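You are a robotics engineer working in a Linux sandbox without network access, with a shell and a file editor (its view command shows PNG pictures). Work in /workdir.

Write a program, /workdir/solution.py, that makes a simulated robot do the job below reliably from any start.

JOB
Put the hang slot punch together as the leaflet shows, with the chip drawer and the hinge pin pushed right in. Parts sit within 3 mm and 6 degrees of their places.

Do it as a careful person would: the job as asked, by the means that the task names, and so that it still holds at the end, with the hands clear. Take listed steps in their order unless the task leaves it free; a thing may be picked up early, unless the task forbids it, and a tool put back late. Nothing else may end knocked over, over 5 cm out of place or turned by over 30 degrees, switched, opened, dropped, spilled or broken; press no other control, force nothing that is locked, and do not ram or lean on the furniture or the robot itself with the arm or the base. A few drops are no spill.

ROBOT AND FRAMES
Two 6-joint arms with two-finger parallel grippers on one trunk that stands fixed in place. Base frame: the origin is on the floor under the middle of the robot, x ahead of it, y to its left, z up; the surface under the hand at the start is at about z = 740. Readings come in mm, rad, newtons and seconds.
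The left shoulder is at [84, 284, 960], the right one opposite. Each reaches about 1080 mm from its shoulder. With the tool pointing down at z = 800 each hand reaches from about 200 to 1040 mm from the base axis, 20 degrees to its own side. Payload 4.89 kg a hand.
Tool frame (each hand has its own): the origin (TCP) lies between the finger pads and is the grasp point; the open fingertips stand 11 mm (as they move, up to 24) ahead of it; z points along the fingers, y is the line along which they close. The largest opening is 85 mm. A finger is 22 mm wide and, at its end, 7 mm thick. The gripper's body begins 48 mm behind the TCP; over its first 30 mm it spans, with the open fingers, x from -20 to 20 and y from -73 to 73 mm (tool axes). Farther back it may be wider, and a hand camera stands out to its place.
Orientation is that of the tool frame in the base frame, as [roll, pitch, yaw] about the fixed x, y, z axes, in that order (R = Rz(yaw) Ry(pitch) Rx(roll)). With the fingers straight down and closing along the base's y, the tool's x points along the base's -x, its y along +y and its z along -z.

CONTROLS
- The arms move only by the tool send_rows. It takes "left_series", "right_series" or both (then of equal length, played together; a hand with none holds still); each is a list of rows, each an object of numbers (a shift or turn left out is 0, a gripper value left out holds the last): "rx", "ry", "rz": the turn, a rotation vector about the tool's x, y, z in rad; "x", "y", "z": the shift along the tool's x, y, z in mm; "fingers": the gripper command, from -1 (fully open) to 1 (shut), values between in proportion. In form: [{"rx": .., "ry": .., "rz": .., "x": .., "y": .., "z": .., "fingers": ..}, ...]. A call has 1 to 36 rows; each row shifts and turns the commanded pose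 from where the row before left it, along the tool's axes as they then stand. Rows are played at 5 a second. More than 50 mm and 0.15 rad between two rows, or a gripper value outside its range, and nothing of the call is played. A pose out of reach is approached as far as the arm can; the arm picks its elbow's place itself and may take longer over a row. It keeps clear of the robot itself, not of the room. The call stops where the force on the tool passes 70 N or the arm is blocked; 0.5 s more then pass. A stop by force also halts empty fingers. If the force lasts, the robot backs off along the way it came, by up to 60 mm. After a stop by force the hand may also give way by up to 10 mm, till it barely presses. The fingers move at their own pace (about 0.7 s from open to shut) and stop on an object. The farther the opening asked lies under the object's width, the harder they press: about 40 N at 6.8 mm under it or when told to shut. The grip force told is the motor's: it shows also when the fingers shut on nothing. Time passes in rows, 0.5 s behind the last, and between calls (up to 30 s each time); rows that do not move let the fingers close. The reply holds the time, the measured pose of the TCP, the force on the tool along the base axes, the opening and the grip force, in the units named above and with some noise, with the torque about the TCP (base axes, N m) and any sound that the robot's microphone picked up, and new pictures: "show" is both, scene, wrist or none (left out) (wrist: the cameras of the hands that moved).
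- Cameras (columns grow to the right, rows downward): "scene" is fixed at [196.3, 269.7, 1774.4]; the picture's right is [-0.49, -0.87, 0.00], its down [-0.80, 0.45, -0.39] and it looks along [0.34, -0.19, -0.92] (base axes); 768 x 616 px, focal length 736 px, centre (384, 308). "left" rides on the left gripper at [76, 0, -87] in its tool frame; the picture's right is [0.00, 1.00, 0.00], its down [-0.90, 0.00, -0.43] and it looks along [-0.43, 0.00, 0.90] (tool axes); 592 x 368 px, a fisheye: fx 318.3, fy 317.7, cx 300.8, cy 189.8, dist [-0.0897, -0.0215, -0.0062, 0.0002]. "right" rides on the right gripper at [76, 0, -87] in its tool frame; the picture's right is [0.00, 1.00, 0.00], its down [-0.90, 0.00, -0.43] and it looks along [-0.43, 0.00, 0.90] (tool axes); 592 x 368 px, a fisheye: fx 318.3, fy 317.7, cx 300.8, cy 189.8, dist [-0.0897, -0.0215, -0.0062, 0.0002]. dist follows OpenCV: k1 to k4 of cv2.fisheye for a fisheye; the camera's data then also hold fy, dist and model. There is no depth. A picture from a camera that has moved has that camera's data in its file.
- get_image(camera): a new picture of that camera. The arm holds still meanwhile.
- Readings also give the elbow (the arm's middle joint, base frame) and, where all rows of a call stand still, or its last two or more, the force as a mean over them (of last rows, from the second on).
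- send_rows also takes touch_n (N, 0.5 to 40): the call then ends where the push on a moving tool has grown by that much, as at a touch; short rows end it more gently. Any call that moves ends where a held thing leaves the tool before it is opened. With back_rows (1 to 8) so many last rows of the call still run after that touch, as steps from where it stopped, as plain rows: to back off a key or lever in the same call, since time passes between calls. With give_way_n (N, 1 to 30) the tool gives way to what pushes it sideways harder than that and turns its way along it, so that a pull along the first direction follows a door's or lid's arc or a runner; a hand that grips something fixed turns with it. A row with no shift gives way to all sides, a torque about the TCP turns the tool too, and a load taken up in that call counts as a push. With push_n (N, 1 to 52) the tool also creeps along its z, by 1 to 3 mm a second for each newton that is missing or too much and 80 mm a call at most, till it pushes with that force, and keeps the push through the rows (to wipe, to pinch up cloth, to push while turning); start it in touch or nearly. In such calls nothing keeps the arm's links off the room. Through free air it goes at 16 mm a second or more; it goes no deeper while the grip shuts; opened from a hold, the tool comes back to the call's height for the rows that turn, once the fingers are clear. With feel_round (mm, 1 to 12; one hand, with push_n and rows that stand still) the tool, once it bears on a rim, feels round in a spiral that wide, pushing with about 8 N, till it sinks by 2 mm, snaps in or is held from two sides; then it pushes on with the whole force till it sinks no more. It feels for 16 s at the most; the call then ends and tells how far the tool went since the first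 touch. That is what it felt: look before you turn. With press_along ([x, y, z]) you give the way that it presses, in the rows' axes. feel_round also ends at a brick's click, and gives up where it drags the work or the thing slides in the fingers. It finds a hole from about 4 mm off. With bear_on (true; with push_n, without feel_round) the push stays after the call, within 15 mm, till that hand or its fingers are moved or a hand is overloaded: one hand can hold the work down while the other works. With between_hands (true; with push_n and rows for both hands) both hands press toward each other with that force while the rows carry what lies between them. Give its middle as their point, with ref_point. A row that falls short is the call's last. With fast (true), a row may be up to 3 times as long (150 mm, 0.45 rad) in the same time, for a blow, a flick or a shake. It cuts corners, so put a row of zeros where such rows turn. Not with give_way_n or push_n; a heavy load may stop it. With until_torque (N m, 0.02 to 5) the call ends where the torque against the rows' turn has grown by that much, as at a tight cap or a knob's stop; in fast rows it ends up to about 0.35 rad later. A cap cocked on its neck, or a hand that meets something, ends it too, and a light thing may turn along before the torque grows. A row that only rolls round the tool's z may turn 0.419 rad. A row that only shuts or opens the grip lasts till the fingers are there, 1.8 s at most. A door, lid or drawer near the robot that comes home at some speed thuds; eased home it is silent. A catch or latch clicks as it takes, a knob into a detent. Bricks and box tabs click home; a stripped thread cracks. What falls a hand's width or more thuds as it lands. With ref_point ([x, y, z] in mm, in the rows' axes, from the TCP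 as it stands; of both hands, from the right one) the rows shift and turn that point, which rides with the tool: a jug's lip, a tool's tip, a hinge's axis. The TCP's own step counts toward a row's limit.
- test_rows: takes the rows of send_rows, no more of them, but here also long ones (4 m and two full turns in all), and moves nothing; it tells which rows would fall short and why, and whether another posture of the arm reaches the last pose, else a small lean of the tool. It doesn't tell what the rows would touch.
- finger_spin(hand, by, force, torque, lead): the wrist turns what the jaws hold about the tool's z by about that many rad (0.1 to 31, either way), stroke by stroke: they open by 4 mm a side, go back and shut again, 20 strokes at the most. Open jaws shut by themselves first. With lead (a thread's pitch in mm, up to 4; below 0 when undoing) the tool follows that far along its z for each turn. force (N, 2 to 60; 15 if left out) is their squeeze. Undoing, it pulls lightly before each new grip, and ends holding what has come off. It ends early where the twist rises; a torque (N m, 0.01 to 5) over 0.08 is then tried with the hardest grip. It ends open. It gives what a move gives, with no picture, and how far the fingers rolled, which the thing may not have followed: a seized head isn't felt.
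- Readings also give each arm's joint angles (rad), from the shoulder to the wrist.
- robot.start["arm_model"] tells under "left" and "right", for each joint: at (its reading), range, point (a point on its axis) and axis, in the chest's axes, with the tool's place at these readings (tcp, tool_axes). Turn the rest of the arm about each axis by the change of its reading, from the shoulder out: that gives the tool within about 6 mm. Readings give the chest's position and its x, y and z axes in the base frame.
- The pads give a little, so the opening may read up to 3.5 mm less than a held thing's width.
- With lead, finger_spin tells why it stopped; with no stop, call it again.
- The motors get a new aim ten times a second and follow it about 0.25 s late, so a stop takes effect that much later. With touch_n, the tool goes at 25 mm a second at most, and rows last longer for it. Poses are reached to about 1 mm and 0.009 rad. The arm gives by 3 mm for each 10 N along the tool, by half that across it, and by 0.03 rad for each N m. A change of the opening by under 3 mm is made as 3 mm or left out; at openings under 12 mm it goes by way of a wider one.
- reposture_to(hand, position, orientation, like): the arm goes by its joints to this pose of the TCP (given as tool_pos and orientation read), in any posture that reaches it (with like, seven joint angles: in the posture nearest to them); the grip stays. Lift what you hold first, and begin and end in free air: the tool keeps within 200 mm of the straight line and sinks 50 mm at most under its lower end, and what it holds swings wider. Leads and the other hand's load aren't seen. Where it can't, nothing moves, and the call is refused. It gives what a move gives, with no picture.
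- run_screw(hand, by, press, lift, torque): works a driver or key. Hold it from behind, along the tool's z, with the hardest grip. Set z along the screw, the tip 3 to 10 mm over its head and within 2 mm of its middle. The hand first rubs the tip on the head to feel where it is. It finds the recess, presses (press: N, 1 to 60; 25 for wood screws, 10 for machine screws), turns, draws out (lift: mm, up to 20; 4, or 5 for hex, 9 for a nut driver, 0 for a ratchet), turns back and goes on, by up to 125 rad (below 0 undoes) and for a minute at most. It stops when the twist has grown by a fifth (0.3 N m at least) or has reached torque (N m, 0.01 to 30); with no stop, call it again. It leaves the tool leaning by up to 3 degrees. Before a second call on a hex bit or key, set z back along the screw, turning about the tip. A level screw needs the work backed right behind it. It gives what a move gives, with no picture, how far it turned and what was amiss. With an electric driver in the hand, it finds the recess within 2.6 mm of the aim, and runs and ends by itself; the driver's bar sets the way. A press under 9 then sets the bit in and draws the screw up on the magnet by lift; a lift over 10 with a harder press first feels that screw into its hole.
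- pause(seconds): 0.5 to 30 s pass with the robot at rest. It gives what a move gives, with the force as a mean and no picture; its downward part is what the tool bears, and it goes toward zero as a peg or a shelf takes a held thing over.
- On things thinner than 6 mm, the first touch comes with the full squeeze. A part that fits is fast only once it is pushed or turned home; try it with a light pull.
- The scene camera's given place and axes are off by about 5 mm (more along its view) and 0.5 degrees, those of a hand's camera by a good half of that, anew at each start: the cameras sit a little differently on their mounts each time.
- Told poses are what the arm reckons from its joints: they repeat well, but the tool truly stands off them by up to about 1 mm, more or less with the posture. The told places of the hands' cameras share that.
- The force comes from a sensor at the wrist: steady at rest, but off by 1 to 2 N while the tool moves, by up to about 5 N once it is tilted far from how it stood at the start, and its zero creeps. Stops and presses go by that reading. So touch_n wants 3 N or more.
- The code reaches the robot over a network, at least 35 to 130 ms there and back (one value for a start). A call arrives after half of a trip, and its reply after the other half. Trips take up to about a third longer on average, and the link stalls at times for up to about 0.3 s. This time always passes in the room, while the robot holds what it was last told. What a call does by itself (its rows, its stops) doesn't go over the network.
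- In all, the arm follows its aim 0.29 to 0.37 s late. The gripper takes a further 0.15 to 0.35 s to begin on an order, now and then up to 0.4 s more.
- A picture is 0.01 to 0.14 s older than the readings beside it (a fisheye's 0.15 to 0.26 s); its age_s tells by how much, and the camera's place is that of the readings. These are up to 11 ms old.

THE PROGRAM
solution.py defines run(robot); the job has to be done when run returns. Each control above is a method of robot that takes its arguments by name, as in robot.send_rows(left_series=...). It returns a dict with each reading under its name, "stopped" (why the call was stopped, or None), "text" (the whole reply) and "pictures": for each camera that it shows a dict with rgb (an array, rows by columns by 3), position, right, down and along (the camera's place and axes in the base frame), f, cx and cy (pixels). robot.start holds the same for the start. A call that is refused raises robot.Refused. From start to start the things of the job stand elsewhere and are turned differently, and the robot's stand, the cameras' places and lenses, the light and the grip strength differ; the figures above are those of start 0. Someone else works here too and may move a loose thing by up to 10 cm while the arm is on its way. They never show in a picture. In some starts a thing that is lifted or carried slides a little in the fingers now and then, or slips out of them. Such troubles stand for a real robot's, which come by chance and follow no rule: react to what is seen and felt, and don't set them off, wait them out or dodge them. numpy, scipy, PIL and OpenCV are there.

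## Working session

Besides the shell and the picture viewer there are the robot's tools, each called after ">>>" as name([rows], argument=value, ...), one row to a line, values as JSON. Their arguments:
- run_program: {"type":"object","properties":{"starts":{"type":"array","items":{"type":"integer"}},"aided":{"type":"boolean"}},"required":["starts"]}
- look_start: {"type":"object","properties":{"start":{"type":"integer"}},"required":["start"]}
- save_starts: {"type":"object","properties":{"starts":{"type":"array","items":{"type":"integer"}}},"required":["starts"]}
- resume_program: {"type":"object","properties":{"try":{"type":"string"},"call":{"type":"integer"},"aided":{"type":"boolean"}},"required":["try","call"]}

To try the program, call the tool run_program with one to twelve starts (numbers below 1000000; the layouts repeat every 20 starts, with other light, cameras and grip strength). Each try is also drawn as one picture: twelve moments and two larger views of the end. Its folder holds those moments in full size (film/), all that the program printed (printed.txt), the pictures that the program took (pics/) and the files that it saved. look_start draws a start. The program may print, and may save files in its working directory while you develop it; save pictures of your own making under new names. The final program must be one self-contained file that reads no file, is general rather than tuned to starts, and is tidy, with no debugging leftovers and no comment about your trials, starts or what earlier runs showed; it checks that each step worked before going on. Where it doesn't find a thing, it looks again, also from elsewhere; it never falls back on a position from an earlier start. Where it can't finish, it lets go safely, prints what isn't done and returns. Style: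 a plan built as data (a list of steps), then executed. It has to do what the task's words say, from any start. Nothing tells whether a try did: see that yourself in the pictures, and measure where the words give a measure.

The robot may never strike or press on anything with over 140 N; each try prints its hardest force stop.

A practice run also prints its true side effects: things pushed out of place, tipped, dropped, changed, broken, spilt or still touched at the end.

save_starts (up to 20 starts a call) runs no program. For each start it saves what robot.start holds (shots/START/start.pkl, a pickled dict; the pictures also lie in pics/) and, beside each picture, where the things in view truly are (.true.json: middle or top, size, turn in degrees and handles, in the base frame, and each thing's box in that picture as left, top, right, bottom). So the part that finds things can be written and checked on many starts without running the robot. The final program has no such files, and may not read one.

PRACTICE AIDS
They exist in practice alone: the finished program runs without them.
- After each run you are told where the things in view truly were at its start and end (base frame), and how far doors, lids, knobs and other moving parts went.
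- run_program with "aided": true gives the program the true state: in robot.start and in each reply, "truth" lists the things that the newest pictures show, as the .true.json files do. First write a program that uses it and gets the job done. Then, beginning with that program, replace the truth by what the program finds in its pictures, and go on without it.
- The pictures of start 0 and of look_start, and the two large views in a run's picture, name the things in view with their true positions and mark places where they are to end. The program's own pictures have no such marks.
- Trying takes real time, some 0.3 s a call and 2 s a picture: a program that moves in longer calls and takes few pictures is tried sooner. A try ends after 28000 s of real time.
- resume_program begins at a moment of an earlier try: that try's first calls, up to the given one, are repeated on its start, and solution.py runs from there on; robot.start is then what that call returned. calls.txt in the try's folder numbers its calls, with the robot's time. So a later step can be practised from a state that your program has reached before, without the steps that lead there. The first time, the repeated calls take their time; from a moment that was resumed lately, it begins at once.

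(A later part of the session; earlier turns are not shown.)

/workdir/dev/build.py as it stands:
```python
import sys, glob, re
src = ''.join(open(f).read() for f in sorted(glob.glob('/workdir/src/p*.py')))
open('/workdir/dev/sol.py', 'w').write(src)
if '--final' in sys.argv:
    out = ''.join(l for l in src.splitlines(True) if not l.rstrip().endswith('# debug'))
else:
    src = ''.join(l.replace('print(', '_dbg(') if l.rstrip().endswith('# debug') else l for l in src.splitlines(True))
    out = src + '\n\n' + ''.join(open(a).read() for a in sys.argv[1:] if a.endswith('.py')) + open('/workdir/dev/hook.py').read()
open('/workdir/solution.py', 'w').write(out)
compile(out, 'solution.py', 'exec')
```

```bash
cd /workdir; python3 dev/build.py; grep -n "def plate_shape" -A32 src/p2_shapes.py; cat dev/show.py; cat dev/exp_odd.py
```

```text
123:def plate_shape(front, height, step=None):
124-    """Die plate or guide block. Origin on the underside between the two post holes."""
125-    s, ys = Shape(), (-28.55, 28.55)
126-    if step:
127-        s.prism([(front, step), (-14, step), (-14, 0), (14, 0), (14, height), (front, height)], ys)
128-        s.block((front, 14), ys, (step, height))
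129-        s.block((-14, 14), ys, (0, height))
130-    else:
131-        s.box((front, 14), ys, (0, height))
132-    for z, out in ((height, 0.02), (step or 0, -0.02)):
133-        s.line((-26, -10.8, z + out), (-26, 10.8, z + out))
134-        s.arc((-20.3, 0, z + out), X, Y, 5.2, -70, 70, 6)
135-        for k in (-1, 1):
136-            s.arc((-23, k * 10.8, z + out), X, k * Y, 3.0, 0, 180, 6)
137-            s.line((-20, k * 6, z + out), (-20, k * 10.8, z + out))
138-            s.arc((0, k * POST_Y, height if out > 0 else 0), X, Y, 2.55)
139-    return s.done()
140-
141-
142-def head_shape():
143-    """Origin on the plate's underside between the two post holes; the punch hangs at -x."""
144-    s, top, tip = Shape(), 7.8, -23.4
145-    s.box((-28.2, 20.3), (-28.6, 28.6), (0, top))
146-    for z in (top, top + 3.5):
147-        s.arc((-0.8, 0, z), X, Y, 6.8, n=20)
148-    s.drum((-0.8, 0, top), (-0.8, 0, top + 3.5), X, Y, 6.8)
149-    for k in (-1, 1):
150-        for z in (0, top):
151-            s.arc((0, k * POST_Y, z), X, Y, 2.7)
152-        s.line((-22.9, k * 10.9, 0), (-22.9, k * 10.9, tip), 2.85)
153-        s.arc((-22.9, k * 10.9, tip), X, k * Y, 2.85, 0, 180, 6)
154-    s.line((-25.7, -10.9, tip), (-25.7, 10.9, tip))
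155-    s.solid([(-22.9 + 2.85 * math.cos(a), k * (10.9 + 2.85 * math.sin(a)), z)
"""show.py RUN 'fit indices or name' [cols] : overlays of logged fits"""
import sys, pickle, glob; sys.path.insert(0, '/workdir/dev')
from sol import *
from mont import mont, lab
np.set_printoptions(suppress=True, linewidth=200)
KINDS = {k.name: k for k in (BODY, DRAWER, DIE, GUIDE, SPRING, HEAD, LEVER, PIN)}
SH = {n: k.shape for n, k in KINDS.items()}; SH['mat'] = mat_shape()
def load(run):
    r, _, st = str(run).partition('_')
    return pickle.load(open(glob.glob(f'/workdir/runs/{int(r):03d}_start{st or "*"}/log.pkl')[0], 'rb'))
def getview(L, i, world=None):
    d = L['views'][i]; p = dict(d['picture']); p['rgb'] = cv2.imdecode(p['rgb'], 1)
    v = View(p, Frame(d['mount']), [Frame(T, shape=gripper_shape(o)) for T, o in d['grippers']])
    if world is not None: v.mount.T = inv(v.told) @ world
    return v
def overlay(v, things, blockers=(), size=(560, 420), whole=False, label='', first_only=False, gam=0.65):
    P = []
    for t in things:
        pts, tan = v.visible(t.shape, t.world, [o for o in (*things, *blockers, *v.grippers) if o is not t])
        if len(pts):
            n, off, w = v.edges(pts, tan, 2); P.append(np.c_[v.project(pts), off, w])
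    box = (P[0] if first_only else np.vstack(P))[:, :2] if P else None
    if whole or not P: lo, hi = np.zeros(2, int), v.size
    else: lo, hi = np.maximum(box.min(0) - 20, 0).astype(int), np.minimum(box.max(0) + 20, v.size).astype(int)
    im = v.rgb[lo[1]:hi[1], lo[0]:hi[0]]; sc = min(size[0] / im.shape[1], size[1] / im.shape[0])
    im = (255 * (cv2.resize(im, None, fx=sc, fy=sc, interpolation=cv2.INTER_CUBIC) / 255.) ** gam).astype(np.uint8)
    for x, y, off, w in (np.vstack(P) if P else []):
        c = (0, 0, 255) if w == 0 else ((0, 255, 0) if abs(off) < 0.7 else (255, 0, 0))
        cv2.circle(im, tuple(int(round(a * 8)) for a in (np.array([x, y]) - lo + 0.5) * sc - 0.5), 6, c, -1, cv2.LINE_AA, 3)
    return lab(im, label)
def fit_images(L, k, **kw):
    f = L['fits'][k]
    things = [Frame(T, shape=SH[n]) for n, T, _, _ in f['things']]; bl = [Frame(T, shape=SH[n]) for n, T in f['blockers']]
    return [overlay(getview(L, i, W), things, bl, label=f"f{k} v{i} " + ' '.join(f"{t[0].split()[-1]} {t[3]:.2f}" for t in f['things']), **kw) for i, W in f['views']]
if __name__ == '__main__':
    L = load(sys.argv[1])
    if len(sys.argv) == 2:
        last = None
        for k, f in enumerate(L['fits']):
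            key = ([i for i, _ in f['views']], [t[0].split()[-1] for t in f['things']])
            if key != last: print(f"\nf{k}", *key, 'call', L['views'][key[0][0]]['call'], end=' ')
            print('/'.join(f'{t[3]:.2f}' for t in f['things']), end=' '); last = key
        print()
    else:
        ims = []
        for a in sys.argv[2].split(','):
            ims += [overlay(getview(L, int(a[1:])), [], label=a, size=(592, 420))] if a[0] == 'v' else fit_images(L, int(a), whole='w' in sys.argv[4:], first_only='f' in sys.argv[4:])
        mont(ims, int(sys.argv[3]) if len(sys.argv) > 3 else 3, '/workdir/tmp/m.png')
# throw-away stress test: turns parts over on purpose, and lets the springs fall into narrow places
_travel, _SEEN, _RNG = Bench.travel, set(), []
def _dropping(self, arm, target, load=None, opening=None):
    if load is not None and load.kind is SPRING and load not in _SEEN and abs(load.world[2, 2]) > 0.9:
        rng = _RNG[0]
        _SEEN.add(load)
        if len(_SEEN) == 1 and self.parts[5].distances([apply(self.mat.T, (-58, 285, 15))])[0] > 30:
            spot = apply(self.mat.T, (-58, rng.uniform(272, 298), 25))
        elif len(_SEEN) == 1:
            spot = apply(self.body.T, (rng.uniform(-20, 45), rng.uniform(-25, 25), 62))
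        else:
            spot = apply(self.body.T, (25, rng.uniform(-15, 15), 50))
        _travel(self, arm, shift(spot + 8 * Z - load.centre + 0) @ arm.aim if False else placed(turn(Z, 0) @ DOWN, apply(load.parent.T @ load.T, load.shape.centre), spot + 8 * Z), load)
        arm.grip(24)
        arm.go(shift(40 * Z) @ arm.aim, pace=10)
        arm.grip(0)
        raise Trouble(f'injected drop at {spot.round()}')
    return _travel(self, arm, target, load, opening)
Bench.travel = _dropping

_assemble = assemble
def assemble(fittings):
    if not _RNG:
        bench, finder = fittings[0].bench, fittings[0].finder
        rng = np.random.default_rng(int(abs(bench.robot.start['pictures']['scene']['position'][0]) * 1000))
        _RNG.append(rng)
        for i in [5] + list(rng.choice([0, 2, 6], 2, replace=False)):
            part = bench.parts[i]; kind = part.kind
            odd = [turn(Y, 170), turn(Y, 190), turn(X, 95), turn(X, -95)][rng.choice(4, p=(0.4, 0.3, 0.15, 0.15))]
            for _ in range(2):
                h = Handling(bench, finder, part)
                try:
                    sighting = finder.locate(part)
                    if angle(part.world[2, :3], odd[2, :3]) < 35: break
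                    part.kind = replace(kind, stances=(Stance(odd),) + kind.stances)
                    h.move_aside(*sighting)
                    part.kind = kind
                    part.lose(part.last_seen if part.T is None else part.centre)
                except Trouble as trouble:
                    part.kind = kind
                    print('turning', part.name, trouble)
                    h.recover()
            try:
                finder.locate(part)
                print('turned', part.name, part.world[2, :3].round(2))
            except Trouble as trouble:
                print('turning', part.name, trouble)
    _assemble(fittings)
```

```bash
cd /workdir; cat src/p3_vision.py
```

```text
# ------------------------------------------------------------------------------------ vision

class Frame:
    """A pose under an optional parent. A fit may adjust it within `slack` (3 mm, 3 rad values)."""

    def __init__(self, T, slack=None, parent=None, shape=None):
        self.T, self.prior, self.slack, self.parent, self.shape = T, T, slack, parent, shape

    @property
    def world(self):
        return self.parent.world @ self.T if self.parent else self.T

    @property
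    def centre(self):
        return apply(self.world, self.shape.centre)

    def chain(self):
        return [self] + (self.parent.chain() if self.parent else [])

    def distances(self, points):
        return self.shape.distances(apply(inv(self.world), points))

    def hides(self, points, eye, shrink):
        back = inv(self.world)
        return self.shape.hides(apply(back, points), apply(back, eye), shrink)


ARM_SLACK = (0.5, 0.5, 0.5, 0.0015, 0.0015, 0.0015)


class View:
    """One picture with its camera. `mount` corrects the told camera pose, `shake` the arm's."""

    def __init__(self, picture, mount, grippers=()):
        axes = np.array([picture['right'], picture['down'], picture['along']], float).T
        self.told = pose(Rotation.from_matrix(axes).as_matrix(), picture['position'])
        self.mount, self.shake, self.grippers = mount, Frame(np.eye(4), ARM_SLACK), list(grippers)
        self.focal = np.array([picture['f'], picture.get('fy', picture['f'])])
        self.middle, self.bend = np.array([picture['cx'], picture['cy']]), picture.get('dist')
        self.rgb = np.ascontiguousarray(picture['rgb'], np.uint8)
        self.size = np.array(self.rgb.shape[1::-1])
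        self.soft = blur(np.sqrt(self.rgb.astype(np.float32) * 255), 0.6)
        centre = self.soft[60:-60, 120:-120]
        self.grain = max(1.2, float(np.median(norm(centre[:, 2:] - centre[:, :-2], axis=2))) / 2)

    @property
    def world(self):
        return self.told @ self.mount.T @ self.shake.T

    def project(self, points):
        back = inv(self.world)
        x, y, z = np.tensordot(back[:3, :3], points, (1, -1)) + back[:3, 3].reshape((3,) + (1,) * (np.ndim(points) - 1))
        if self.bend is None:
            scale = 1 / np.maximum(z, 1e-3)
        else:
            r = np.sqrt(x * x + y * y) + 1e-9
            theta = np.minimum(np.arctan2(r, z), 1.3)
            (k1, k2, k3, k4), t = self.bend, theta * theta
            scale = theta / r * (1 + t * (k1 + t * (k2 + t * (k3 + t * k4))))
        return np.stack([x * scale * self.focal[0] + self.middle[0], y * scale * self.focal[1] + self.middle[1]], -1)

    def inside(self, pixels, field=0.9):
        u, v = pixels[..., 0], pixels[..., 1]
        ok = (u > 4) & (v > 4) & (u < self.size[0] - 5) & (v < self.size[1] - 5)
        return ok & ((u - self.middle[0]) ** 2 + (v - self.middle[1]) ** 2 < (field * self.focal[0]) ** 2)

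    def sample(self, image, pixels):
        pixels = pixels.astype(np.float32)
        return cv2.remap(image, pixels[..., 0], pixels[..., 1], cv2.INTER_CUBIC, borderMode=cv2.BORDER_REPLICATE)

    @cached_property
    def field(self):
        return edge_field(self.soft, self.grain)

    def match(self, points, ahead):
        """How well the picture's edges run from each point toward the point just ahead of it."""
        pixels = self.project(points)
        dx, dy = np.moveaxis(self.project(ahead) - pixels, -1, 0)
        cos, sin = np.moveaxis(self.sample(self.field, pixels), -1, 0)
        return self.inside(pixels) * (cos * (dy * dy - dx * dx) - 2 * sin * dx * dy) / (dx * dx + dy * dy + 1e-12)

    def visible(self, shape, T, blockers=()):
        """The edge samples of a shape at pose T that this camera sees: points and tangents in the world."""
        eye = self.world[:3, 3]
        points, tangents = shape.outline(T, eye)
        rays, keep = (points - eye) / norm(points - eye, axis=1)[:, None], self.inside(self.project(points))
        for other in blockers:
            if norm(cross(other.centre - eye, rays), axis=1).min(initial=np.inf) < other.shape.radius:
                keep[keep] = ~other.hides(points[keep], eye, -1.0 if other in self.grippers else 0.25)
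        return points[keep], tangents[keep]

    def silhouette(self, things):
        mask, eye = np.zeros(self.rgb.shape[:2], np.uint8), self.world
        for corners in (apply(thing.world, solid) for thing in things for solid in thing.shape.solids):
            if (apply(inv(eye), corners)[:, 2] > 20).all():
                cv2.fillConvexPoly(mask, cv2.convexHull(np.int32(np.round(self.project(corners)))), 1)
        return mask

    def covered(self, things=()):
        """A mask of the pixels that show the grippers or these things."""
        return cv2.dilate(self.silhouette([*things, *self.grippers]), np.ones((5, 5), np.uint8))

    def sparkle(self, things):
        """For each pixel, how much fine contrast there is in every direction at once, off these things' edges."""
        grey = np.log(self.soft + 8).mean(2)
        free = cv2.erode(np.float32(self.novelty(things) > 0.9), np.ones((3, 3), np.uint8))
        gx, gy = (free * cv2.Sobel(grey, cv2.CV_32F, *d) / 8 for d in ((1, 0), (0, 1)))
        xx, yy, xy = (blur(product, 1.6) for product in (gx * gx, gy * gy, gx * gy))
        return np.sqrt(np.maximum((xx + yy) / 2 - np.hypot((xx - yy) / 2, xy), 0))

    def shows(self, point):
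        pixel = self.project(point)
        return self.inside(pixel) and not self.covered()[int(pixel[1]), int(pixel[0])]

    def novelty(self, things):
        """For each pixel, how much an edge there counts: not at all on the grippers, little on these things' edges."""
        weights = np.ones(self.rgb.shape[:2], np.float32)
        for thing in things:
            points, tangents = self.visible(thing.shape, thing.world, [t for t in things if t is not thing])
            ends = np.stack([points + k * thing.shape.gap * tangents for k in (-0.6, 0.6)], 1)
            cv2.polylines(weights, np.int32(np.round(self.project(ends))), False, 0.35, 4)
        return weights * (1 - self.covered())

    def edges(self, points, tangents, reach):
        """Looks across each sample for an edge: its normal, distance (px) and weight."""
        pixels = self.project(points)
        along = self.project(points + 0.1 * tangents) - pixels
        along /= norm(along, axis=1)[:, None]
        normals = along[:, ::-1] * (-1, 1)
        steps = np.arange(-reach - 1.5, reach + 1.6, 0.5)
        across = pixels[:, None] + steps[:, None] * normals[:, None]
        profile = sum(self.sample(self.soft, across + k * along[:, None]) for k in (-1, 0, 1)) / 3
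        slope, steps = norm(profile[:, 4:] - profile[:, :-4], axis=2) / 2, steps[3:-3]
        before, here, after = slope[:, :-2], slope[:, 1:-1], slope[:, 2:]
        peak = (here >= before) & (here > after) & (here > 1.5 * self.grain)
        best = np.arange(len(points)), (peak * np.sqrt(here) * np.exp(-1.4 * (steps / reach) ** 2)).argmax(1)
        a, b, c = before[best], here[best], after[best]
        offset = steps[best[1]] + 0.25 * (a - c) / np.minimum(a - 2 * b + c, -1e-6)
        return normals, offset * peak[best], np.minimum(b / (4 * self.grain + 4), 1) * peak[best]


ROUGH, FINE = (9, 7, 5, 4, 3, 2, 2), (4, 3, 2, 2)     # how far (px) each round of a fit looks for an edge
FEWEST = 40                                             # edge samples; seeing fewer counts against a fit


def free_frames(things, views):
    frames = [f for t in things for f in t.chain()] + [f for v in views for f in (v.mount, v.shake)]
    return [f for f in dict.fromkeys(frames) if f.slack is not None]


def fit(things, views, reaches=ROUGH, blockers=()):
    """Adjusts every frame with slack till the things' edges lie on the pictures' edges.

    Leaves in each thing's `score` the share of its visible edges that were found in place,
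    and in `scores` that share view by view."""
    free = {f: 6 * i for i, f in enumerate(free_frames(things, views))}
    firmness = np.concatenate([np.array(f.slack, float) ** -2 for f in free])
    for reach in reaches:
        H = np.diag(firmness)
        pull = -firmness * np.concatenate([to_twist(inv(f.prior) @ f.T) for f in free])
        for thing in things:
            found, seen = np.zeros((2, len(views)))
            for k, view in enumerate(views):
                others = [t for t in dict.fromkeys((*things, *blockers, *view.grippers)) if t is not thing]
                points, tangents = view.visible(thing.shape, thing.world, others)
                if not len(points):
                    continue
                normals, offsets, weights = view.edges(points, tangents, reach)
                found[k], seen[k] = weights @ np.exp(-offsets ** 2), len(points)
                pixels = view.project(points + 0.01 * np.array([0 * X, X, Y, Z])[:, None])
                gain = ((pixels[1:] - pixels[0]) * normals).sum(2).T / 0.01
                links = [(f, f.world, 1) for f in thing.chain()]
                links += [(view.mount, view.told @ view.mount.T, -1), (view.shake, view.world, -1)]
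                J = np.zeros((len(points), len(pull)))
                for frame, T, sign in links:
                    if frame in free:
                        g = sign * gain @ T[:3, :3]
                        J[:, free[frame]:free[frame] + 6] = np.c_[g, cross(apply(inv(T), points), g)]
                weights = weights / (1 + (offsets / max(0.6, reach / 3)) ** 2) ** 2
                H += J.T @ (J * weights[:, None])
                pull += J.T @ (weights * offsets)
            thing.score, thing.scores = found.sum() / max(seen.sum(), FEWEST), found / np.maximum(seen, FEWEST)
        step = np.linalg.solve(H, pull)
        for frame, i in free.items():
            frame.T = frame.T @ from_twist(step[i:i + 6])
    return things[0].score


def best_fit(thing, frame, starts, views, reaches, blockers=()):
    """Fits the thing from several start poses of `frame`, and keeps the best."""
    frames, results = free_frames([thing], views), []
    fresh = [f.T for f in frames]
    for start in starts:
        for f, T in zip(frames, fresh):
            f.T = T
        frame.T = frame.prior = start
        results.append((fit([thing], views, reaches, blockers), thing.scores, start, [f.T for f in frames]))
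    thing.score, thing.scores, frame.prior, poses = max(results, key=lambda r: r[0])
    for f, T in zip(frames, poses):
        f.T = T
    return thing.score


def refit(thing, frame, spans, views, blockers=(), keep=3):
    """Fits a thing that may have moved: first searches `frame` over `spans` (3 mm, 3 rad values) for good starts."""
    frame.T = frame.prior
    before, spans, random = frame.world, np.array(spans, float), np.random.default_rng(0)
    samples = []
    for view in views:
        others = [b for b in (*blockers, *view.grippers) if b is not thing]
        points, tangents = view.visible(thing.shape, thing.world, others)
        if len(points):
            every = 1 + len(points) // 110
            samples.append((view, [apply(inv(before), p[::every]) for p in (points, points + 0.1 * tangents)]))
    twists = random.uniform(-1, 1, (1200, 6)) * spans
    for jitter in (0.2, 0.1, 0.05, 0):
        turns, total = Rotation.from_rotvec(twists[:, 3:]).as_matrix().transpose(0, 2, 1), np.zeros(len(twists))
        for view, pair in samples:
            total += view.match(*(apply(before, p @ turns + twists[:, None, :3]) for p in pair)).sum(1)
        elite = twists[np.argsort(-total)[:50]]
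        twists = np.repeat(elite, 10, 0) + random.normal(0, jitter, (500, 6)) * spans
    starts, lever = [np.zeros(6)], np.r_[1, 1, 1, [thing.shape.radius] * 3]
    for twist in elite:
        if len(starts) <= keep and all(norm((twist - other) * lever) > min(2.5, lever[3] / 12) for other in starts):
            starts.append(twist)
    return best_fit(thing, frame, [frame.prior @ from_twist(twist) for twist in starts], views, (5,) + FINE, blockers)


def lattice(centre, half, cell):
    """A level grid of points round `centre`; rows run along y, columns along x."""
    xs, ys = (np.arange(-int(h / cell), int(h / cell) + 1) * cell for h in half)
    return centre + np.stack([*np.meshgrid(xs, ys), np.zeros((len(ys), len(xs)))], -1)


def edge_field(image, grain):
    """An image's edges, as the cosine and sine of twice the direction across them."""
    image = cv2.medianBlur(image, 3)
    gx, gy = (cv2.Sobel(image, cv2.CV_32F, *d) / 8 for d in ((1, 0), (0, 1)))
    field = np.stack([(gx * gx - gy * gy).sum(2), 2 * (gx * gy).sum(2)], -1)
    field /= ((gx * gx + gy * gy).sum(2) + (3 * grain + 2) ** 2)[..., None]
    return blur(field, 1.5)


@dataclass(eq=False)
class Guess:
    score: float
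    T: np.ndarray
    unusual: bool = False


def propose(shape, stances, views, novelties, spot, spread):
    """Poses within `spread` of a spot on the ground, each with how well its outline matches the views."""
    cell = float(np.clip(shape.radius / 28, 0.7, 2.0))
    n, centre, windows, guesses = int(spread / cell), spot + 12 * Z, [], []
    grid = lattice(centre, [1.3 * shape.radius + spread + 12] * 2, cell)
    for view, novelty in zip(views, novelties):
        pixels = view.project(grid)
        field = edge_field(view.sample(view.soft, pixels), view.grain)
        field *= (view.inside(pixels) * view.sample(novelty, pixels))[..., None]
        windows.append(np.lib.stride_tricks.sliding_window_view(field, (2 * n + 1,) * 2, (0, 1)))
    for stance in stances:
        for yaw in stance.yaws:
            T = placed(turn(Z, yaw) @ stance.pose, shape.centre, centre)
            T[2, 3] += spot[2] - apply(T, shape.corners)[:, 2].min()
            total, count = 0, 0
            for view, window in zip(views, windows):
                eye = view.world[:3, 3]
                points, tangents = shape.outline(T, eye)
                a, b = ((eye + (p - eye) * ((centre[2] - eye[2]) / (p[:, 2:] - eye[2])))[::2, :2]
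                        for p in (points, points + tangents))
                twice = 2 * np.arctan2(*(b - a).T[::-1])
                i, j = np.clip(np.round((a - grid[0, 0, :2]) / cell).astype(int) - n, 0, len(window) - 1).T
                total = total - np.tensordot(np.c_[np.cos(twice), np.sin(twice)].astype(np.float32), window[j, i], 2)
                count += len(a)
            j, i = np.unravel_index(total.argmax(), total.shape)
            guesses.append(Guess(total.max() / count, shift(((i - n) * cell, (j - n) * cell, 0)) @ T, stance.unusual))
    return guesses


def best_guesses(guesses, keep):
    """The best guesses that differ clearly from one another."""
    best = []
    for guess in sorted(guesses, key=lambda g: -g.score):
        if len(best) < keep and all(apart(other.T, guess.T, 30) > 13 for other in best):
            best.append(guess)
    return best


def blur(image, sigma):
    return cv2.GaussianBlur(image, (0, 0), sigma)


class Chart:
    """One view laid out on a grid over the table. For each point: whether it is `seen`, how `odd` it is against
    the even colour of its zone, how `busy` it is, and its `tint` (red and blue over green) against the first zone."""

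    def __init__(self, view, grid, zones, things):
        pixels = view.project(grid)
        self.seen = view.inside(pixels, 0.8) & (view.sample(view.covered(things), pixels) == 0)
        self.seen &= (self.seen & zones[0]).sum() > 200
        sharp = np.log(view.sample(view.soft, pixels).clip(0) + 8)
        image, rest, grounds = cv2.medianBlur(sharp, 3), np.zeros_like(sharp), []
        for zone in (self.seen & zone for zone in zones):
            if zone.sum() > 200:
                grounds.append(np.median(image[zone], 0))
                shade, even = image - grounds[-1], 0
                for sigma, tolerance in ((25, 0.34), (12, 0.17), (8, 0.1)):
                    plain = (zone & (norm(shade - even, axis=2) < tolerance)).astype(np.float32)
                    even = blur(shade * plain[..., None], sigma) / (blur(plain, sigma)[..., None] + 1e-3)
                rest[zone] = (shade - even)[zone]
        grey, image = rest.mean(2), image - (grounds[0] if grounds else 0)
        self.odd = np.clip(np.hypot(grey / 0.08, norm(rest - grey[..., None], axis=2) / 0.035) - 0.6, 0, 1)
        self.busy = np.clip(blur((sharp - blur(sharp, 1.2)).mean(2) ** 2, 1.2) ** 0.5 / 0.04 - 0.5, 0, 1)
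        self.tint = image[..., ::2] - image[..., 1:2]


def blobness(image, sigma):
    """How much each place is a round blob of about this size, rather than a strip or an edge."""
    xx, yy, xy = (cv2.Sobel(blur(image, sigma), cv2.CV_32F, *d) / 4 for d in ((2, 0), (0, 2), (1, 1)))
    return -sigma ** 2 * ((xx + yy) / 2 + np.hypot((xx - yy) / 2, xy))


def peaks(image, count, least, spacing):
    """The rows and columns of an image's highest places, at least `spacing` apart."""
    image, found = image.astype(np.float32), []
    while len(found) < count and image.max() > least:
        found.append(np.unravel_index(image.argmax(), image.shape))
        cv2.circle(image, (int(found[-1][1]), int(found[-1][0])), round(spacing), -1e9, -1)
    return found
```

```bash
cd /workdir; cat dev/hook.py; export OMP_NUM_THREADS=1 OPENBLAS_NUM_THREADS=1; for r in 211 213 214; do echo == $r; grep -n "guide" runs/026_start$r/debug.txt | grep -v "^[0-9]*:  *guide\|likely" | head -30 | cut -c1-170; done
```

```text
# ---- development logging (left out of the final build)
import pickle as _pickle, traceback as _traceback, time as _time
np.set_printoptions(suppress=True, linewidth=200)
_LOG = dict(views=[], fits=[], calls=[])
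_fit, _run, _view_init = fit, run, View.__init__
_NCALL = [0]
import builtins as _builtins
_DBG = open('debug.txt', 'w')
def _dbg(*a):
    _builtins.print(f'[{_NCALL[0]}]', *a, file=_DBG, flush=True)
def print(*a):
    _builtins.print(*a); _dbg(*a)

def _init(self, picture, mount, grippers=()):
    _view_init(self, picture, mount, grippers)
    self.index = len(_LOG['views'])
    _LOG['views'].append(dict(picture={k: (v if k != 'rgb' else cv2.imencode('.png', v)[1]) for k, v in picture.items()},
                              mount=mount.T, grippers=[(g.T, g.opening) for g in grippers], truth=_LOG.get('truth'), call=_NCALL[0]))
View.__init__ = _init
_gr = Arm.gripper.fget
def _gripper(self):
    g = _gr(self); g.opening = round(self.opening); return g
Arm.gripper = property(_gripper)

_best_fit = best_fit
_DEPTH = [0]
def best_fit(thing, frame, starts, views, reaches, blockers=()):
    before = [thing.world]
    _DEPTH[0] += 1
    out = _best_fit(thing, frame, starts, views, reaches, blockers)
    _DEPTH[0] -= 1
    _note([thing], before, views, blockers)
    return out

def fit(things, views, reaches=ROUGH, blockers=()):
    before = [t.world for t in things]
    out = _fit(things, views, reaches, blockers)
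    if not _DEPTH[0]:
        _note(things, before, views, blockers)
    return out

def _note(things, before, views, blockers):
    _LOG['fits'].append(dict(things=[(getattr(t, 'name', 'mat'), t.world, b, t.score) for t, b in zip(things, before)],
                             views=[(v.index, v.world) for v in views],
                             blockers=[(getattr(t, 'name', 'mat'), t.world) for t in blockers if t not in things]))

class _Proxy:
    def __init__(self, robot):
        self._r = robot; self.start = robot.start; self.Refused = robot.Refused
    def __getattr__(self, name):
        f = getattr(self._r, name)
        def call(**kw):
            _NCALL[0] += 1
            r = f(**kw)
            if r.get('truth'): _LOG['truth'] = r['truth']
            _LOG.setdefault('cpu', []).append(_time.process_time())
            _LOG['calls'].append((name, {k: v for k, v in kw.items()}, {k: v for k, v in r.items() if k != 'pictures'}))
            for line in r['text'].split('\n'):
                if any(w in line for w in ('sound', 'heard', 'click', 'thud', 'left the')):
                    _dbg('   !!', line[:200])
            return r
        return call

def run(robot):
    t0 = _time.process_time()
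    try:
        _run(_Proxy(robot))
    except Exception:
        print(_traceback.format_exc()[-1500:])
    finally:
        print('cpu', round(_time.process_time() - t0), 'pictures', len(_LOG['views']))
        _pickle.dump(_LOG, open('log.pkl', 'wb'))
== 211
12:[56]        guide block [446. 177. 745.] 0.171 [447. 153. 752.] 0.49 cover 0.67
13:[56]        guide block [632.  33. 745.] 0.156 [624.  -7. 822.] 0.41 cover 0.0
14:[56]        guide block [448. 133. 745.] 0.127 [448. 154. 750.] 0.5 cover 0.65
15:[56]        guide block [558. 129. 745.] 0.114 [558. 153. 757.] 0.66 cover 0.3
26:[56]     guide block [558. 153. 757.] 0.62 
27:[56]     guide block [448. 154. 750.] 0.5 taken
53:[101] found guide block [557.7 153.8 757.2] [-0.005  0.001  1.   ] 0 [0.63 0.66] 0.64
58:[111] set down guide block [632.24931282 233.38723857 745.28943514] 66.3
59:[123]        guide block [632.  39. 745.] 0.211 [635.  30. 799.] 0.22 cover 0.78
60:[123]        guide block [634. 243. 745.] 0.101 [623. 215. 751.] 0.68 cover 0.41
61:[123]        guide block [490. 157. 745.] 0.091 [450. 159. 763.] 0.36 cover 0.0
62:[123]        guide block [488. 297. 745.] 0.059 [470. 269. 767.] 0.32 cover 0.69
64:[129] found guide block [621.9 216.1 750.8] [ 0.032 -0.001  0.999] 59 [0.6  0.63] 0.61
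69:[141] turning guide block the fingers missed the guide block
70:[150] found guide block [641.2 211.1 749.1] [ 0.016 -0.02   1.   ] 89 [0.28 0.29] 0.28
71:[156]        guide block [632.  37. 745.] 0.187 [633.  27. 799.] 0.31 cover 0.76
72:[156]        guide block [488. 157. 745.] 0.092 [492. 153. 768.] 0.17 cover 0.36
73:[156]        guide block [684. 291. 745.] 0.091 [660. 257. 751.] 0.52 cover 0.18
74:[156]        guide block [660. 235. 745.] 0.09 [660. 257. 751.] 0.65 cover 0.06
76:[162] found guide block [660.1 257.9 750.7] [0.042 0.004 0.999] 89 [0.59 0.68] 0.61
78:[162] turned guide block [0.04 0.   1.  ]
143:[337] == guide block
144:[344] found guide block [660.  258.2 750.9] [ 0.031 -0.     1.   ] 89 [0.64 0.67] 0.65
153:[366]   track guide block [0.71 0.29 0.32 0.17 0.11 0.12] [ 0.665 -0.049 -0.669 -0.001 -0.065 -0.009]
154:[366]   inspect guide block 0.71 [0.2  0.14] [-0.669  0.667  0.065] [0.68 0.68] [572.05  -15.626 746.002   0.      0.      0.017]
== 213
12:[56]        guide block [631.  38. 745.] 0.189 [609.  57. 750.] 0.17 cover 0.01
13:[56]        guide block [561. 182. 745.] 0.18 [558. 154. 754.] 0.79 cover 0.82
14:[56]        guide block [441. 184. 745.] 0.176 [445. 160. 758.] 0.38 cover 0.6
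15:[56]        guide block [559. 134. 745.] 0.129 [558. 154. 757.] 0.81 cover 0.82
19:[56]     guide block [558. 154. 757.] 0.81 
24:[56]     guide block [445. 160. 758.] 0.38 taken
50:[101] found guide block [557.7 154.1 756.5] [-0.001  0.003  1.   ] 0 [0.79 0.75] 0.76
54:[111] set down guide block [632.50715501 193.78460291 745.6906146 ] 70.9
55:[122]        guide block [631.  40. 745.] 0.218 [643.  37. 769.] 0.16 cover 0.38
56:[122]        guide block [445. 196. 745.] 0.107 [446. 187. 780.] 0.26 cover 0.81
57:[122]        guide block [637. 186. 745.] 0.089 [636. 194. 769.] 0.56 cover 0.66
58:[122]        guide block [579. 312. 745.] 0.088 [572. 304. 769.] 0.33 cover 0.96
60:[128] found guide block [635.9 194.4 768.3] [-1.    -0.001 -0.005] 10 [0.57 0.82] 0.6
66:[137] set down guide block [632.50715501 193.78460291 745.6906146 ] 11.6
67:[148]        guide block [631.  40. 745.] 0.227 [646.  37. 775.] 0.15 cover 0.16
68:[148]        guide block [643. 184. 745.] 0.21 [630. 193. 750.] 0.77 cover 0.95
69:[148]        guide block [621. 218. 745.] 0.124 [630. 193. 750.] 0.77 cover 0.95
70:[148]        guide block [445. 196. 745.] 0.108 [456. 187. 769.] 0.24 cover 0.8
72:[154] found guide block [629.5 193.1 749.5] [0.057 0.    0.998] 29 [0.78 0.82] 0.79
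74:[154] turned guide block [0.06 0.   1.  ]
125:[302] == guide block
126:[309] found guide block [629.8 193.2 749.6] [0.056 0.004 0.998] 29 [0.77 0.88] 0.8
135:[333]   track guide block [0.69 0.26 0.27 0.16 0.14 0.15] [ 0.563 -0.291 -0.758 -0.004 -0.054 -0.002]
136:[333]   inspect guide block 0.69 [0.31 0.08] [-0.758  0.634  0.054] [0.79 0.61] [574.438 -13.973 745.719   0.002  -0.002   0.007]
== 214
11:[56]        guide block [482.  40. 745.] 0.227 [450.  59. 750.] 0.27 cover 0.1
12:[56]        guide block [410. 182. 745.] 0.183 [414. 148. 756.] 0.44 cover 0.87
13:[56]        guide block [296. 180. 745.] 0.179 [296. 159. 752.] 0.41 cover 0.69
14:[56]        guide block [410. 134. 745.] 0.147 [408. 154. 757.] 0.78 cover 0.88
21:[56]     guide block [408. 154. 757.] 0.78 
26:[56]     guide block [414. 148. 756.] 0.44 
27:[56]     guide block [296. 159. 752.] 0.41 taken
60:[121] found guide block [408.1 153.9 756.8] [-0.006 -0.     1.   ] 0 [0.8  0.73] 0.75
67:[134] set down guide block [482.1541073  194.17708676 745.5106926 ] 71.5
68:[146]        guide block [480.  42. 745.] 0.249 [490.  31. 775.] 0.15 cover 0.84
69:[146]        guide block [498. 204. 745.] 0.117 [485. 196. 769.] 0.6 cover 0.78
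70:[146]        guide block [460. 318. 745.] 0.097 [458. 276. 769.] 0.29 cover 0.0
71:[146]        guide block [480. 240. 745.] 0.06 [493. 203. 770.] 0.42 cover 0.85
73:[152] found guide block [485.  196.1 768.1] [-1.     0.001 -0.005] 15 [0.67 0.74] 0.65
78:[163] set down guide block [482.1541073  194.17708676 745.5106926 ] 11.9
79:[174]        guide block [482.  40. 745.] 0.251 [486.  44. 795.] 0.17 cover 0.87
80:[174]        guide block [486. 174. 745.] 0.155 [478. 192. 750.] 0.77 cover 0.51
81:[174]        guide block [460. 206. 745.] 0.123 [478. 192. 750.] 0.77 cover 0.51
82:[174]        guide block [460. 316. 745.] 0.106 [454. 280. 769.] 0.36 cover 0.0
84:[180] found guide block [477.8 191.6 749.5] [0.056 0.004 0.998] 30 [0.76 0.84] 0.78
86:[180] turned guide block [0.06 0.   1.  ]
210:[396] == guide block
211:[403] found guide block [478.1 191.8 749.5] [0.058 0.003 0.998] 29 [0.74 0.88] 0.78
220:[426]   track guide block [0.68 0.31 0.23 0.14 0.12 0.15] [ 0.638  0.244 -0.854 -0.003 -0.056 -0.003]
221:[426]   inspect guide block 0.68 [0.29 0.12] [-0.854  0.683  0.056] [0.74 0.61] [424.885 -13.74  745.668   0.     -0.001   0.016]
```

```bash
cd /workdir; cat src/p6_bench.py; sed -n 1,122p src/p2_shapes.py
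```

```text
# --------------------------------------------------------------------------------- the bench

TABLE_HEIGHT = 740.0
TRAVEL_HEIGHT = 84.0    # above the mat: clear of the finished punch
GOOD_FIT = 0.4


class Bench:
    """The two arms, what is known of the things on the table, and the ways to move and look among them."""

    def __init__(self, robot, parts):
        self.robot, self.readings = robot, dict(robot.start)
        self.left, self.right = self.arms = [Arm(robot, self.readings, name) for name in ('left', 'right')]
        self.body, self.parts = Part(BODY), parts
        self.mat = Frame(None, shape=mat_shape())
        self.rests = Frame(LEVEL, parent=self.mat, shape=mat_shape(rim=False))
        self.room = Frame(LEVEL, parent=self.mat, shape=room_shape())
        self.floor, self.body_known = TABLE_HEIGHT + MAT_THICKNESS, False

    def known(self, but=None):
        return [t for t in (self.body, self.mat, *self.parts) if t.T is not None and t is not but]

    def upstanding(self, but=None):
        return [self.rests if thing is self.mat else thing for thing in self.known(but)]

    def loose(self, but=None):
        return [part for part in self.parts if part.T is not None and not part.fitted and part is not but]

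    def other(self, arm):
        return self.right if arm is self.left else self.left

    def nearer(self, spot):
        return self.left if spot[1] > self.body.centre[1] else self.right

    def clearance(self, tool, opening, things):
        skin = apply(tool, gripper_shape(round(opening)).skin)
        return min(thing.distances(skin).min() for thing in things)

    def way(self, arm, target, load=None):
        """Up, and across above everything on the mat and away from the leaflet, till over the target.

        A load is drawn in from the table's edge, and carried high enough even if it tips in the fingers."""
        points = gripper_shape(0 if load is None else round(arm.opening)).skin
        if load is not None:
            tipped = (load.parent.T @ turn(Y, tip) @ load.T for tip in (-18, 0, 18))
            points = np.vstack([points, *(apply(T, load.shape.corners) for T in tipped)])
        hang = max(-(points @ T[2, :3]).min() for T in [arm.aim, *glide(arm.aim, target, 100)])
        height = self.floor + TRAVEL_HEIGHT + hang
        start, end = (shift(max(0, height - T[2, 3]) * Z) @ T for T in (arm.aim, target))
        if start[2, 3] > end[2, 3] + 100:
            end = shift((start[2, 3] - end[2, 3]) * Z) @ end
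        rise, inward = [start], 0 if load is None else self.mat.T[0, 3] - 85 - load.centre[0]
        if inward > 15:
            rise = [shift(38 * Z) @ arm.aim, shift(inward * X) @ start]
        if angle(start[:3, 0], end[:3, 0]) < 30:
            return *rise, end
        return *rise, *(shift(min(0, self.mat.T[0, 3] + 60 - T[0, 3]) * X) @ T for T in (rise[-1], end)), end

    def travel(self, arm, target, load=None, opening=None):
        way = self.way(arm, target, load)
        if load is None:
            arm.go(*way, target, pace=45, opening=opening)
        else:
            arm.go(*way, pace=28)
            arm.go(target, pace=5, touch_n=10)

    def gets_to(self, arm, opening, target, further):
        """Whether the hand can travel to the target and go on from there, once the other arm is parked."""
        self.park(self.other(arm))
        stops, other = (*self.way(arm, target), target, further), self.other(arm).gripper
        return all(self.clearance(T, opening, [self.room]) > -2 and self.clearance(T, opening, [other]) > 35
                   for A, B in zip(stops, stops[1:]) for T in glide(A, B, 60)) and arm.allows(*stops)

    def park(self, arm):
        spot = (430, self.mat.T[1, 3] + arm.side * 350, self.floor + 300)
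        if norm(arm.aim[:3, 3] - spot) > 5:
            self.travel(arm, shift(spot) @ DOWN)

    def free_spot(self, arm, part):
        """The most open place on the arm's end of the mat."""
        spots = lattice(apply(self.mat.T, (0, arm.side * 250, 0)), (100, 80), 10).reshape(-1, 3)
        room = np.min([thing.distances(spots + 3 * Z) for thing in self.known(but=part)], 0)
        return spots[np.minimum(room, (MAT_HALF - abs(apply(inv(self.mat.T), spots)[:, :2])).min(1)).argmax()]

    def picture(self, arm, shake=ARM_SLACK):
        view = View(self.robot.get_image(camera=arm.name)['pictures'][arm.name], arm.mount,
                    [a.gripper for a in self.arms])
        view.shake.slack = shake
        return view

    def face(self, arm, target, yaw, lean, distance, past=(), unlike=()):
        """Points the hand camera at the target, from as near the asked pose as is free.

        If it can, it sees `past` these things, and from another side than the views in `unlike`."""
        ways = []
        for more, share, veer in itertools.product((0, 30, 60, 100, 150), (1, 0.6, 0), (0, 20, -20, 45, -45, 90, -90)):
            R = turn(Z, yaw + veer) @ DOWN @ turn(Y, lean * share)
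            tool = placed(R, apply(CAMERA_IN_TOOL, (distance + more) * Z), target)
            eye = (tool @ CAMERA_IN_TOOL)[:3, 3]
            hidden = any(thing.hides([target], eye, -7)[0] for thing in past)
            alike = any(angle(eye - target, view.world[:3, 3] - target) < 18 for view in unlike)
            ways.append((more + 150 * (1 - share) + 1.5 * abs(veer) + 200 * hidden + 150 * alike, tool))
        for _, tool in sorted(ways, key=lambda way: way[0]):
            if (self.clearance(tool, WIDEST, [self.room, self.body]) > 15 and arm.reaches(tool, self.room)
                    and self.clearance(tool, WIDEST, [self.other(arm).gripper]) > 35):
                if apart(tool, arm.aim, 100) < 8:
                    return
                if arm.allows(*self.way(arm, tool), tool):
                    return self.travel(arm, tool, opening=WIDEST)
        raise Trouble(f'the {arm.name} camera cannot get a view')

    def look(self, arm, *where, **how):
        self.face(arm, *where, **how)
        return self.picture(arm)

    def level_body(self, T):
        self.body.put(placed(turn(Z, heading(T)), (0, 0, 0), (*T[:2, 3], self.floor)), BODY_SLACK)

    def track_body(self, views):
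        """Follows the body, which stands loose, in new views."""
        self.level_body(self.body.T)
        if refit(self.body, self.body, (14, 14, 0, 0, 0, 0.14), views, self.known()) < GOOD_FIT:
            self.level_body(self.body.prior)
            self.body_known = False
            raise Trouble('the body is not where it was')

    def calibrate(self, arm):
        """Finds how the hand camera sits on its mount, from four views of the body."""
        body, views, guess = self.body, [], self.body.T
        for yaw, lean in ((0, 0), (0, 28), (-85 * arm.side, -18), (60 * arm.side, 5)):
            self.face(arm, apply(guess, body.shape.centre), yaw, lean, 190)
            view = self.picture(arm, shake=None)
            body.put(guess, (10, 10, 10, 0.05, 0.05, 0.2))
            refit(body, body, (12, 12, 6, 0, 0, 0.05), [view], self.known())
            view.shake.T, view.shake.slack = inv(view.world) @ guess @ inv(body.T) @ view.world, ARM_SLACK
            views.append(view)
        arm.mount.slack = (2.5, 2.5, 3.5, 0.005, 0.005, 0.005)
        self.level_body(guess)
        fit([body], views, (3,) + FINE, self.known())
        arm.mount.slack = None
        print('mount', arm.name, to_twist(arm.mount.T).round(4), 'body', to_twist(body.T).round(3), body.scores.round(2))  # debug
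        if body.scores.min() < GOOD_FIT:
            arm.mount.T = arm.mount.prior
            raise Trouble(f'the {arm.name} camera does not make out the body')
        self.level_body(body.T)


# ------------------------------------------------------------------------------------ shapes

def faces(points):
    """The planes that bound a convex solid; those of the box round it blunt its sharp edges."""
    box = np.c_[np.r_[np.eye(3), -np.eye(3)], np.r_[-points.max(0), points.min(0)]]
    return np.unique(np.round(np.r_[ConvexHull(points).equations, box], 4) + 0.0, axis=0)


class Shape:
    """Sample points on a thing's edges, and the convex solids that it is made of."""

    def __init__(self, gap=2.0):
        self.gap, self.samples, self.solids = gap, [], []

    def line(self, a, b, r0=0.0, r1=None):
        """A straight edge; with radii, the two outlines of a round rod along it."""
        a, b = np.array(a, float), np.array(b, float)
        n = max(1, round(norm(b - a) / self.gap))
        for s in (np.arange(n) + 0.5) / n:
            r = r0 if r1 is None else r0 + s * (r1 - r0)
            self.samples += [np.r_[a + s * (b - a), (b - a) / norm(b - a), k] for k in {r, -r}]

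    def path(self, points, closed=True):
        for a, b in zip(points, list(points[1:]) + ([points[0]] if closed else [])):
            self.line(a, b)

    def arc(self, centre, u, v, r, start=0, end=360, n=14):
        for a in np.radians(start + (end - start) * (np.arange(n) + 0.5) / n):
            c, s = math.cos(a), math.sin(a)
            self.samples.append(np.r_[centre + r * (c * u + s * v), c * v - s * u, 0])

    def solid(self, points):
        self.solids.append(np.array(points, float))

    def block(self, xs, ys, zs):
        self.solid(list(itertools.product(xs, ys, zs)))

    def drum(self, a, b, u, v, r):
        self.solid([c + r * (math.cos(t) * u + math.sin(t) * v) for c in (a, b) for t in np.arange(10) * math.pi / 5])

    def prism(self, outline, ys):
        """The edges of an (x, z) outline drawn out along y."""
        for y in ys:
            self.path([(x, y, z) for x, z in outline])
        for x, z in outline:
            self.line((x, ys[0], z), (x, ys[1], z))

    def box(self, xs, ys, zs):
        self.prism([(xs[0], zs[0]), (xs[1], zs[0]), (xs[1], zs[1]), (xs[0], zs[1])], ys)
        self.block(xs, ys, zs)

    def done(self):
        samples = np.array(self.samples).reshape(-1, 7)
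        self.points, self.tangents, self.radii = samples[:, :3], samples[:, 3:6], samples[:, 6]
        planes = [faces(solid) for solid in self.solids]
        self.planes = np.float32([np.resize(p, (max(map(len, planes)), 4)) for p in planes])
        self.corners = np.vstack(self.solids)
        self.centre = (self.corners.min(0) + self.corners.max(0)) / 2
        self.radius = norm(self.corners - self.centre, axis=1).max()
        self.middles = np.array([solid.mean(0) for solid in self.solids])
        self.cores = -self.distances(self.middles)
        return self

    def outline(self, T, eye):
        """The edge samples that face the eye when the shape is at pose T: points and tangents in the world."""
        eye = apply(inv(T), eye)
        side = cross(self.tangents, self.points - eye)
        across = norm(side, axis=1) + 1e-9
        points = self.points + side * (self.radii / across)[:, None]
        keep = ~self.hides(points, eye) & (across > 0.24 * norm(self.points - eye, axis=1))
        return apply(T, points[keep]), self.tangents[keep] @ T[:3, :3].T

    def heights(self, points):
        """For each solid, each of its faces and each point: how far the point is outside the face."""
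        return self.planes @ np.vstack([np.transpose(points), np.ones(len(points))], dtype=np.float32)

    def hides(self, points, eye, shrink=0.25):
        """Which points have a solid between them and the eye."""
        start, end = self.heights(points) + shrink, self.heights([eye]) + shrink
        drop = start - end
        crossing = start / np.where(drop == 0, 1e-9, drop)
        enter, leave = np.where(drop >= 0, crossing, 0).max(1), np.where(drop < 0, crossing, 1).min(1)
        return ((np.maximum(enter, 0) < np.minimum(leave, 1)) & (end.max(1) > 0)).any(0)

    def distances(self, points):
        """At least how far each point is from the solids; below 0 inside."""
        return self.heights(points).max(1).min(0)


POST_X, POST_Y, POST_TOP = 3.0, 17.0, 57.0
BODY_SIDE, CHEEK_TOP = 38.0, 69.7


def body_shape():
    """Origin under the middle of the base; the tower is at +x, the drawer's tunnel at -y."""
    s, top, side = Shape(), 19.6, BODY_SIDE
    s.line((-59, -28.7, top), (-59, 28.7, top))
    s.line((33.2, -side, top), (33.2, side, top))
    s.path([(-26, -15.7, top), (-9.1, -15.7, top), (-9.1, 15.7, top), (-26, 15.7, top)])
    s.path([(-39.3, -side, 15.4), (-0.9, -side, 15.4), (-0.9, -side, 1.5)], closed=False)
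    s.line((-39.3, -side, 1.5), (-39.3, -side, 15.4))
    s.solid([(x, k * y, z) for x, y in ((-59, 28.7), (-56.3, 35.3), (-49.7, side), (59, side))
             for k in (-1, 1) for z in (0, top)])
    for x, z in ((33.2, 52.5), (36.3, 52.5), (53.6, 52.5), (59, 52.5)):
        s.line((x, -28.8, z), (x, 28.8, z))
    for xs, z in (((33.2, 59), 50), ((33.2, 36.3), 52.5), ((53.6, 59), 52.5)):
        s.block(xs, (-28.8, 28.8), (top, z))
    cheek = [(33.2, top), (33.2, 64.6), (34.7, 68.2), (38.3, CHEEK_TOP),
             (53.9, CHEEK_TOP), (57.5, 68.2), (59, 64.6), (59, top)]
    for k in (-1, 1):
        s.line((-49.7, k * side, top), (33.2, k * side, top))
        s.arc((-49.7, k * 28.7, top), -X, k * Y, 9.3, 0, 90, 6)
        for y, foot in ((k * 28.8, 52.5), (k * side, top)):
            s.path([(x, y, max(z, foot)) for x, z in cheek], closed=False)
            s.arc((45, y, 60), X, Z, 3.35)
        s.solid([(x, k * y, z) for x, z in cheek for y in (28.8, side)])
        foot = np.array([POST_X, k * POST_Y, 0])
        s.line(foot + top * Z, foot + 50 * Z, 2.5)
        s.drum(foot + top * Z, foot + POST_TOP * Z, X, Y, 2.4)
    return s.done()
```

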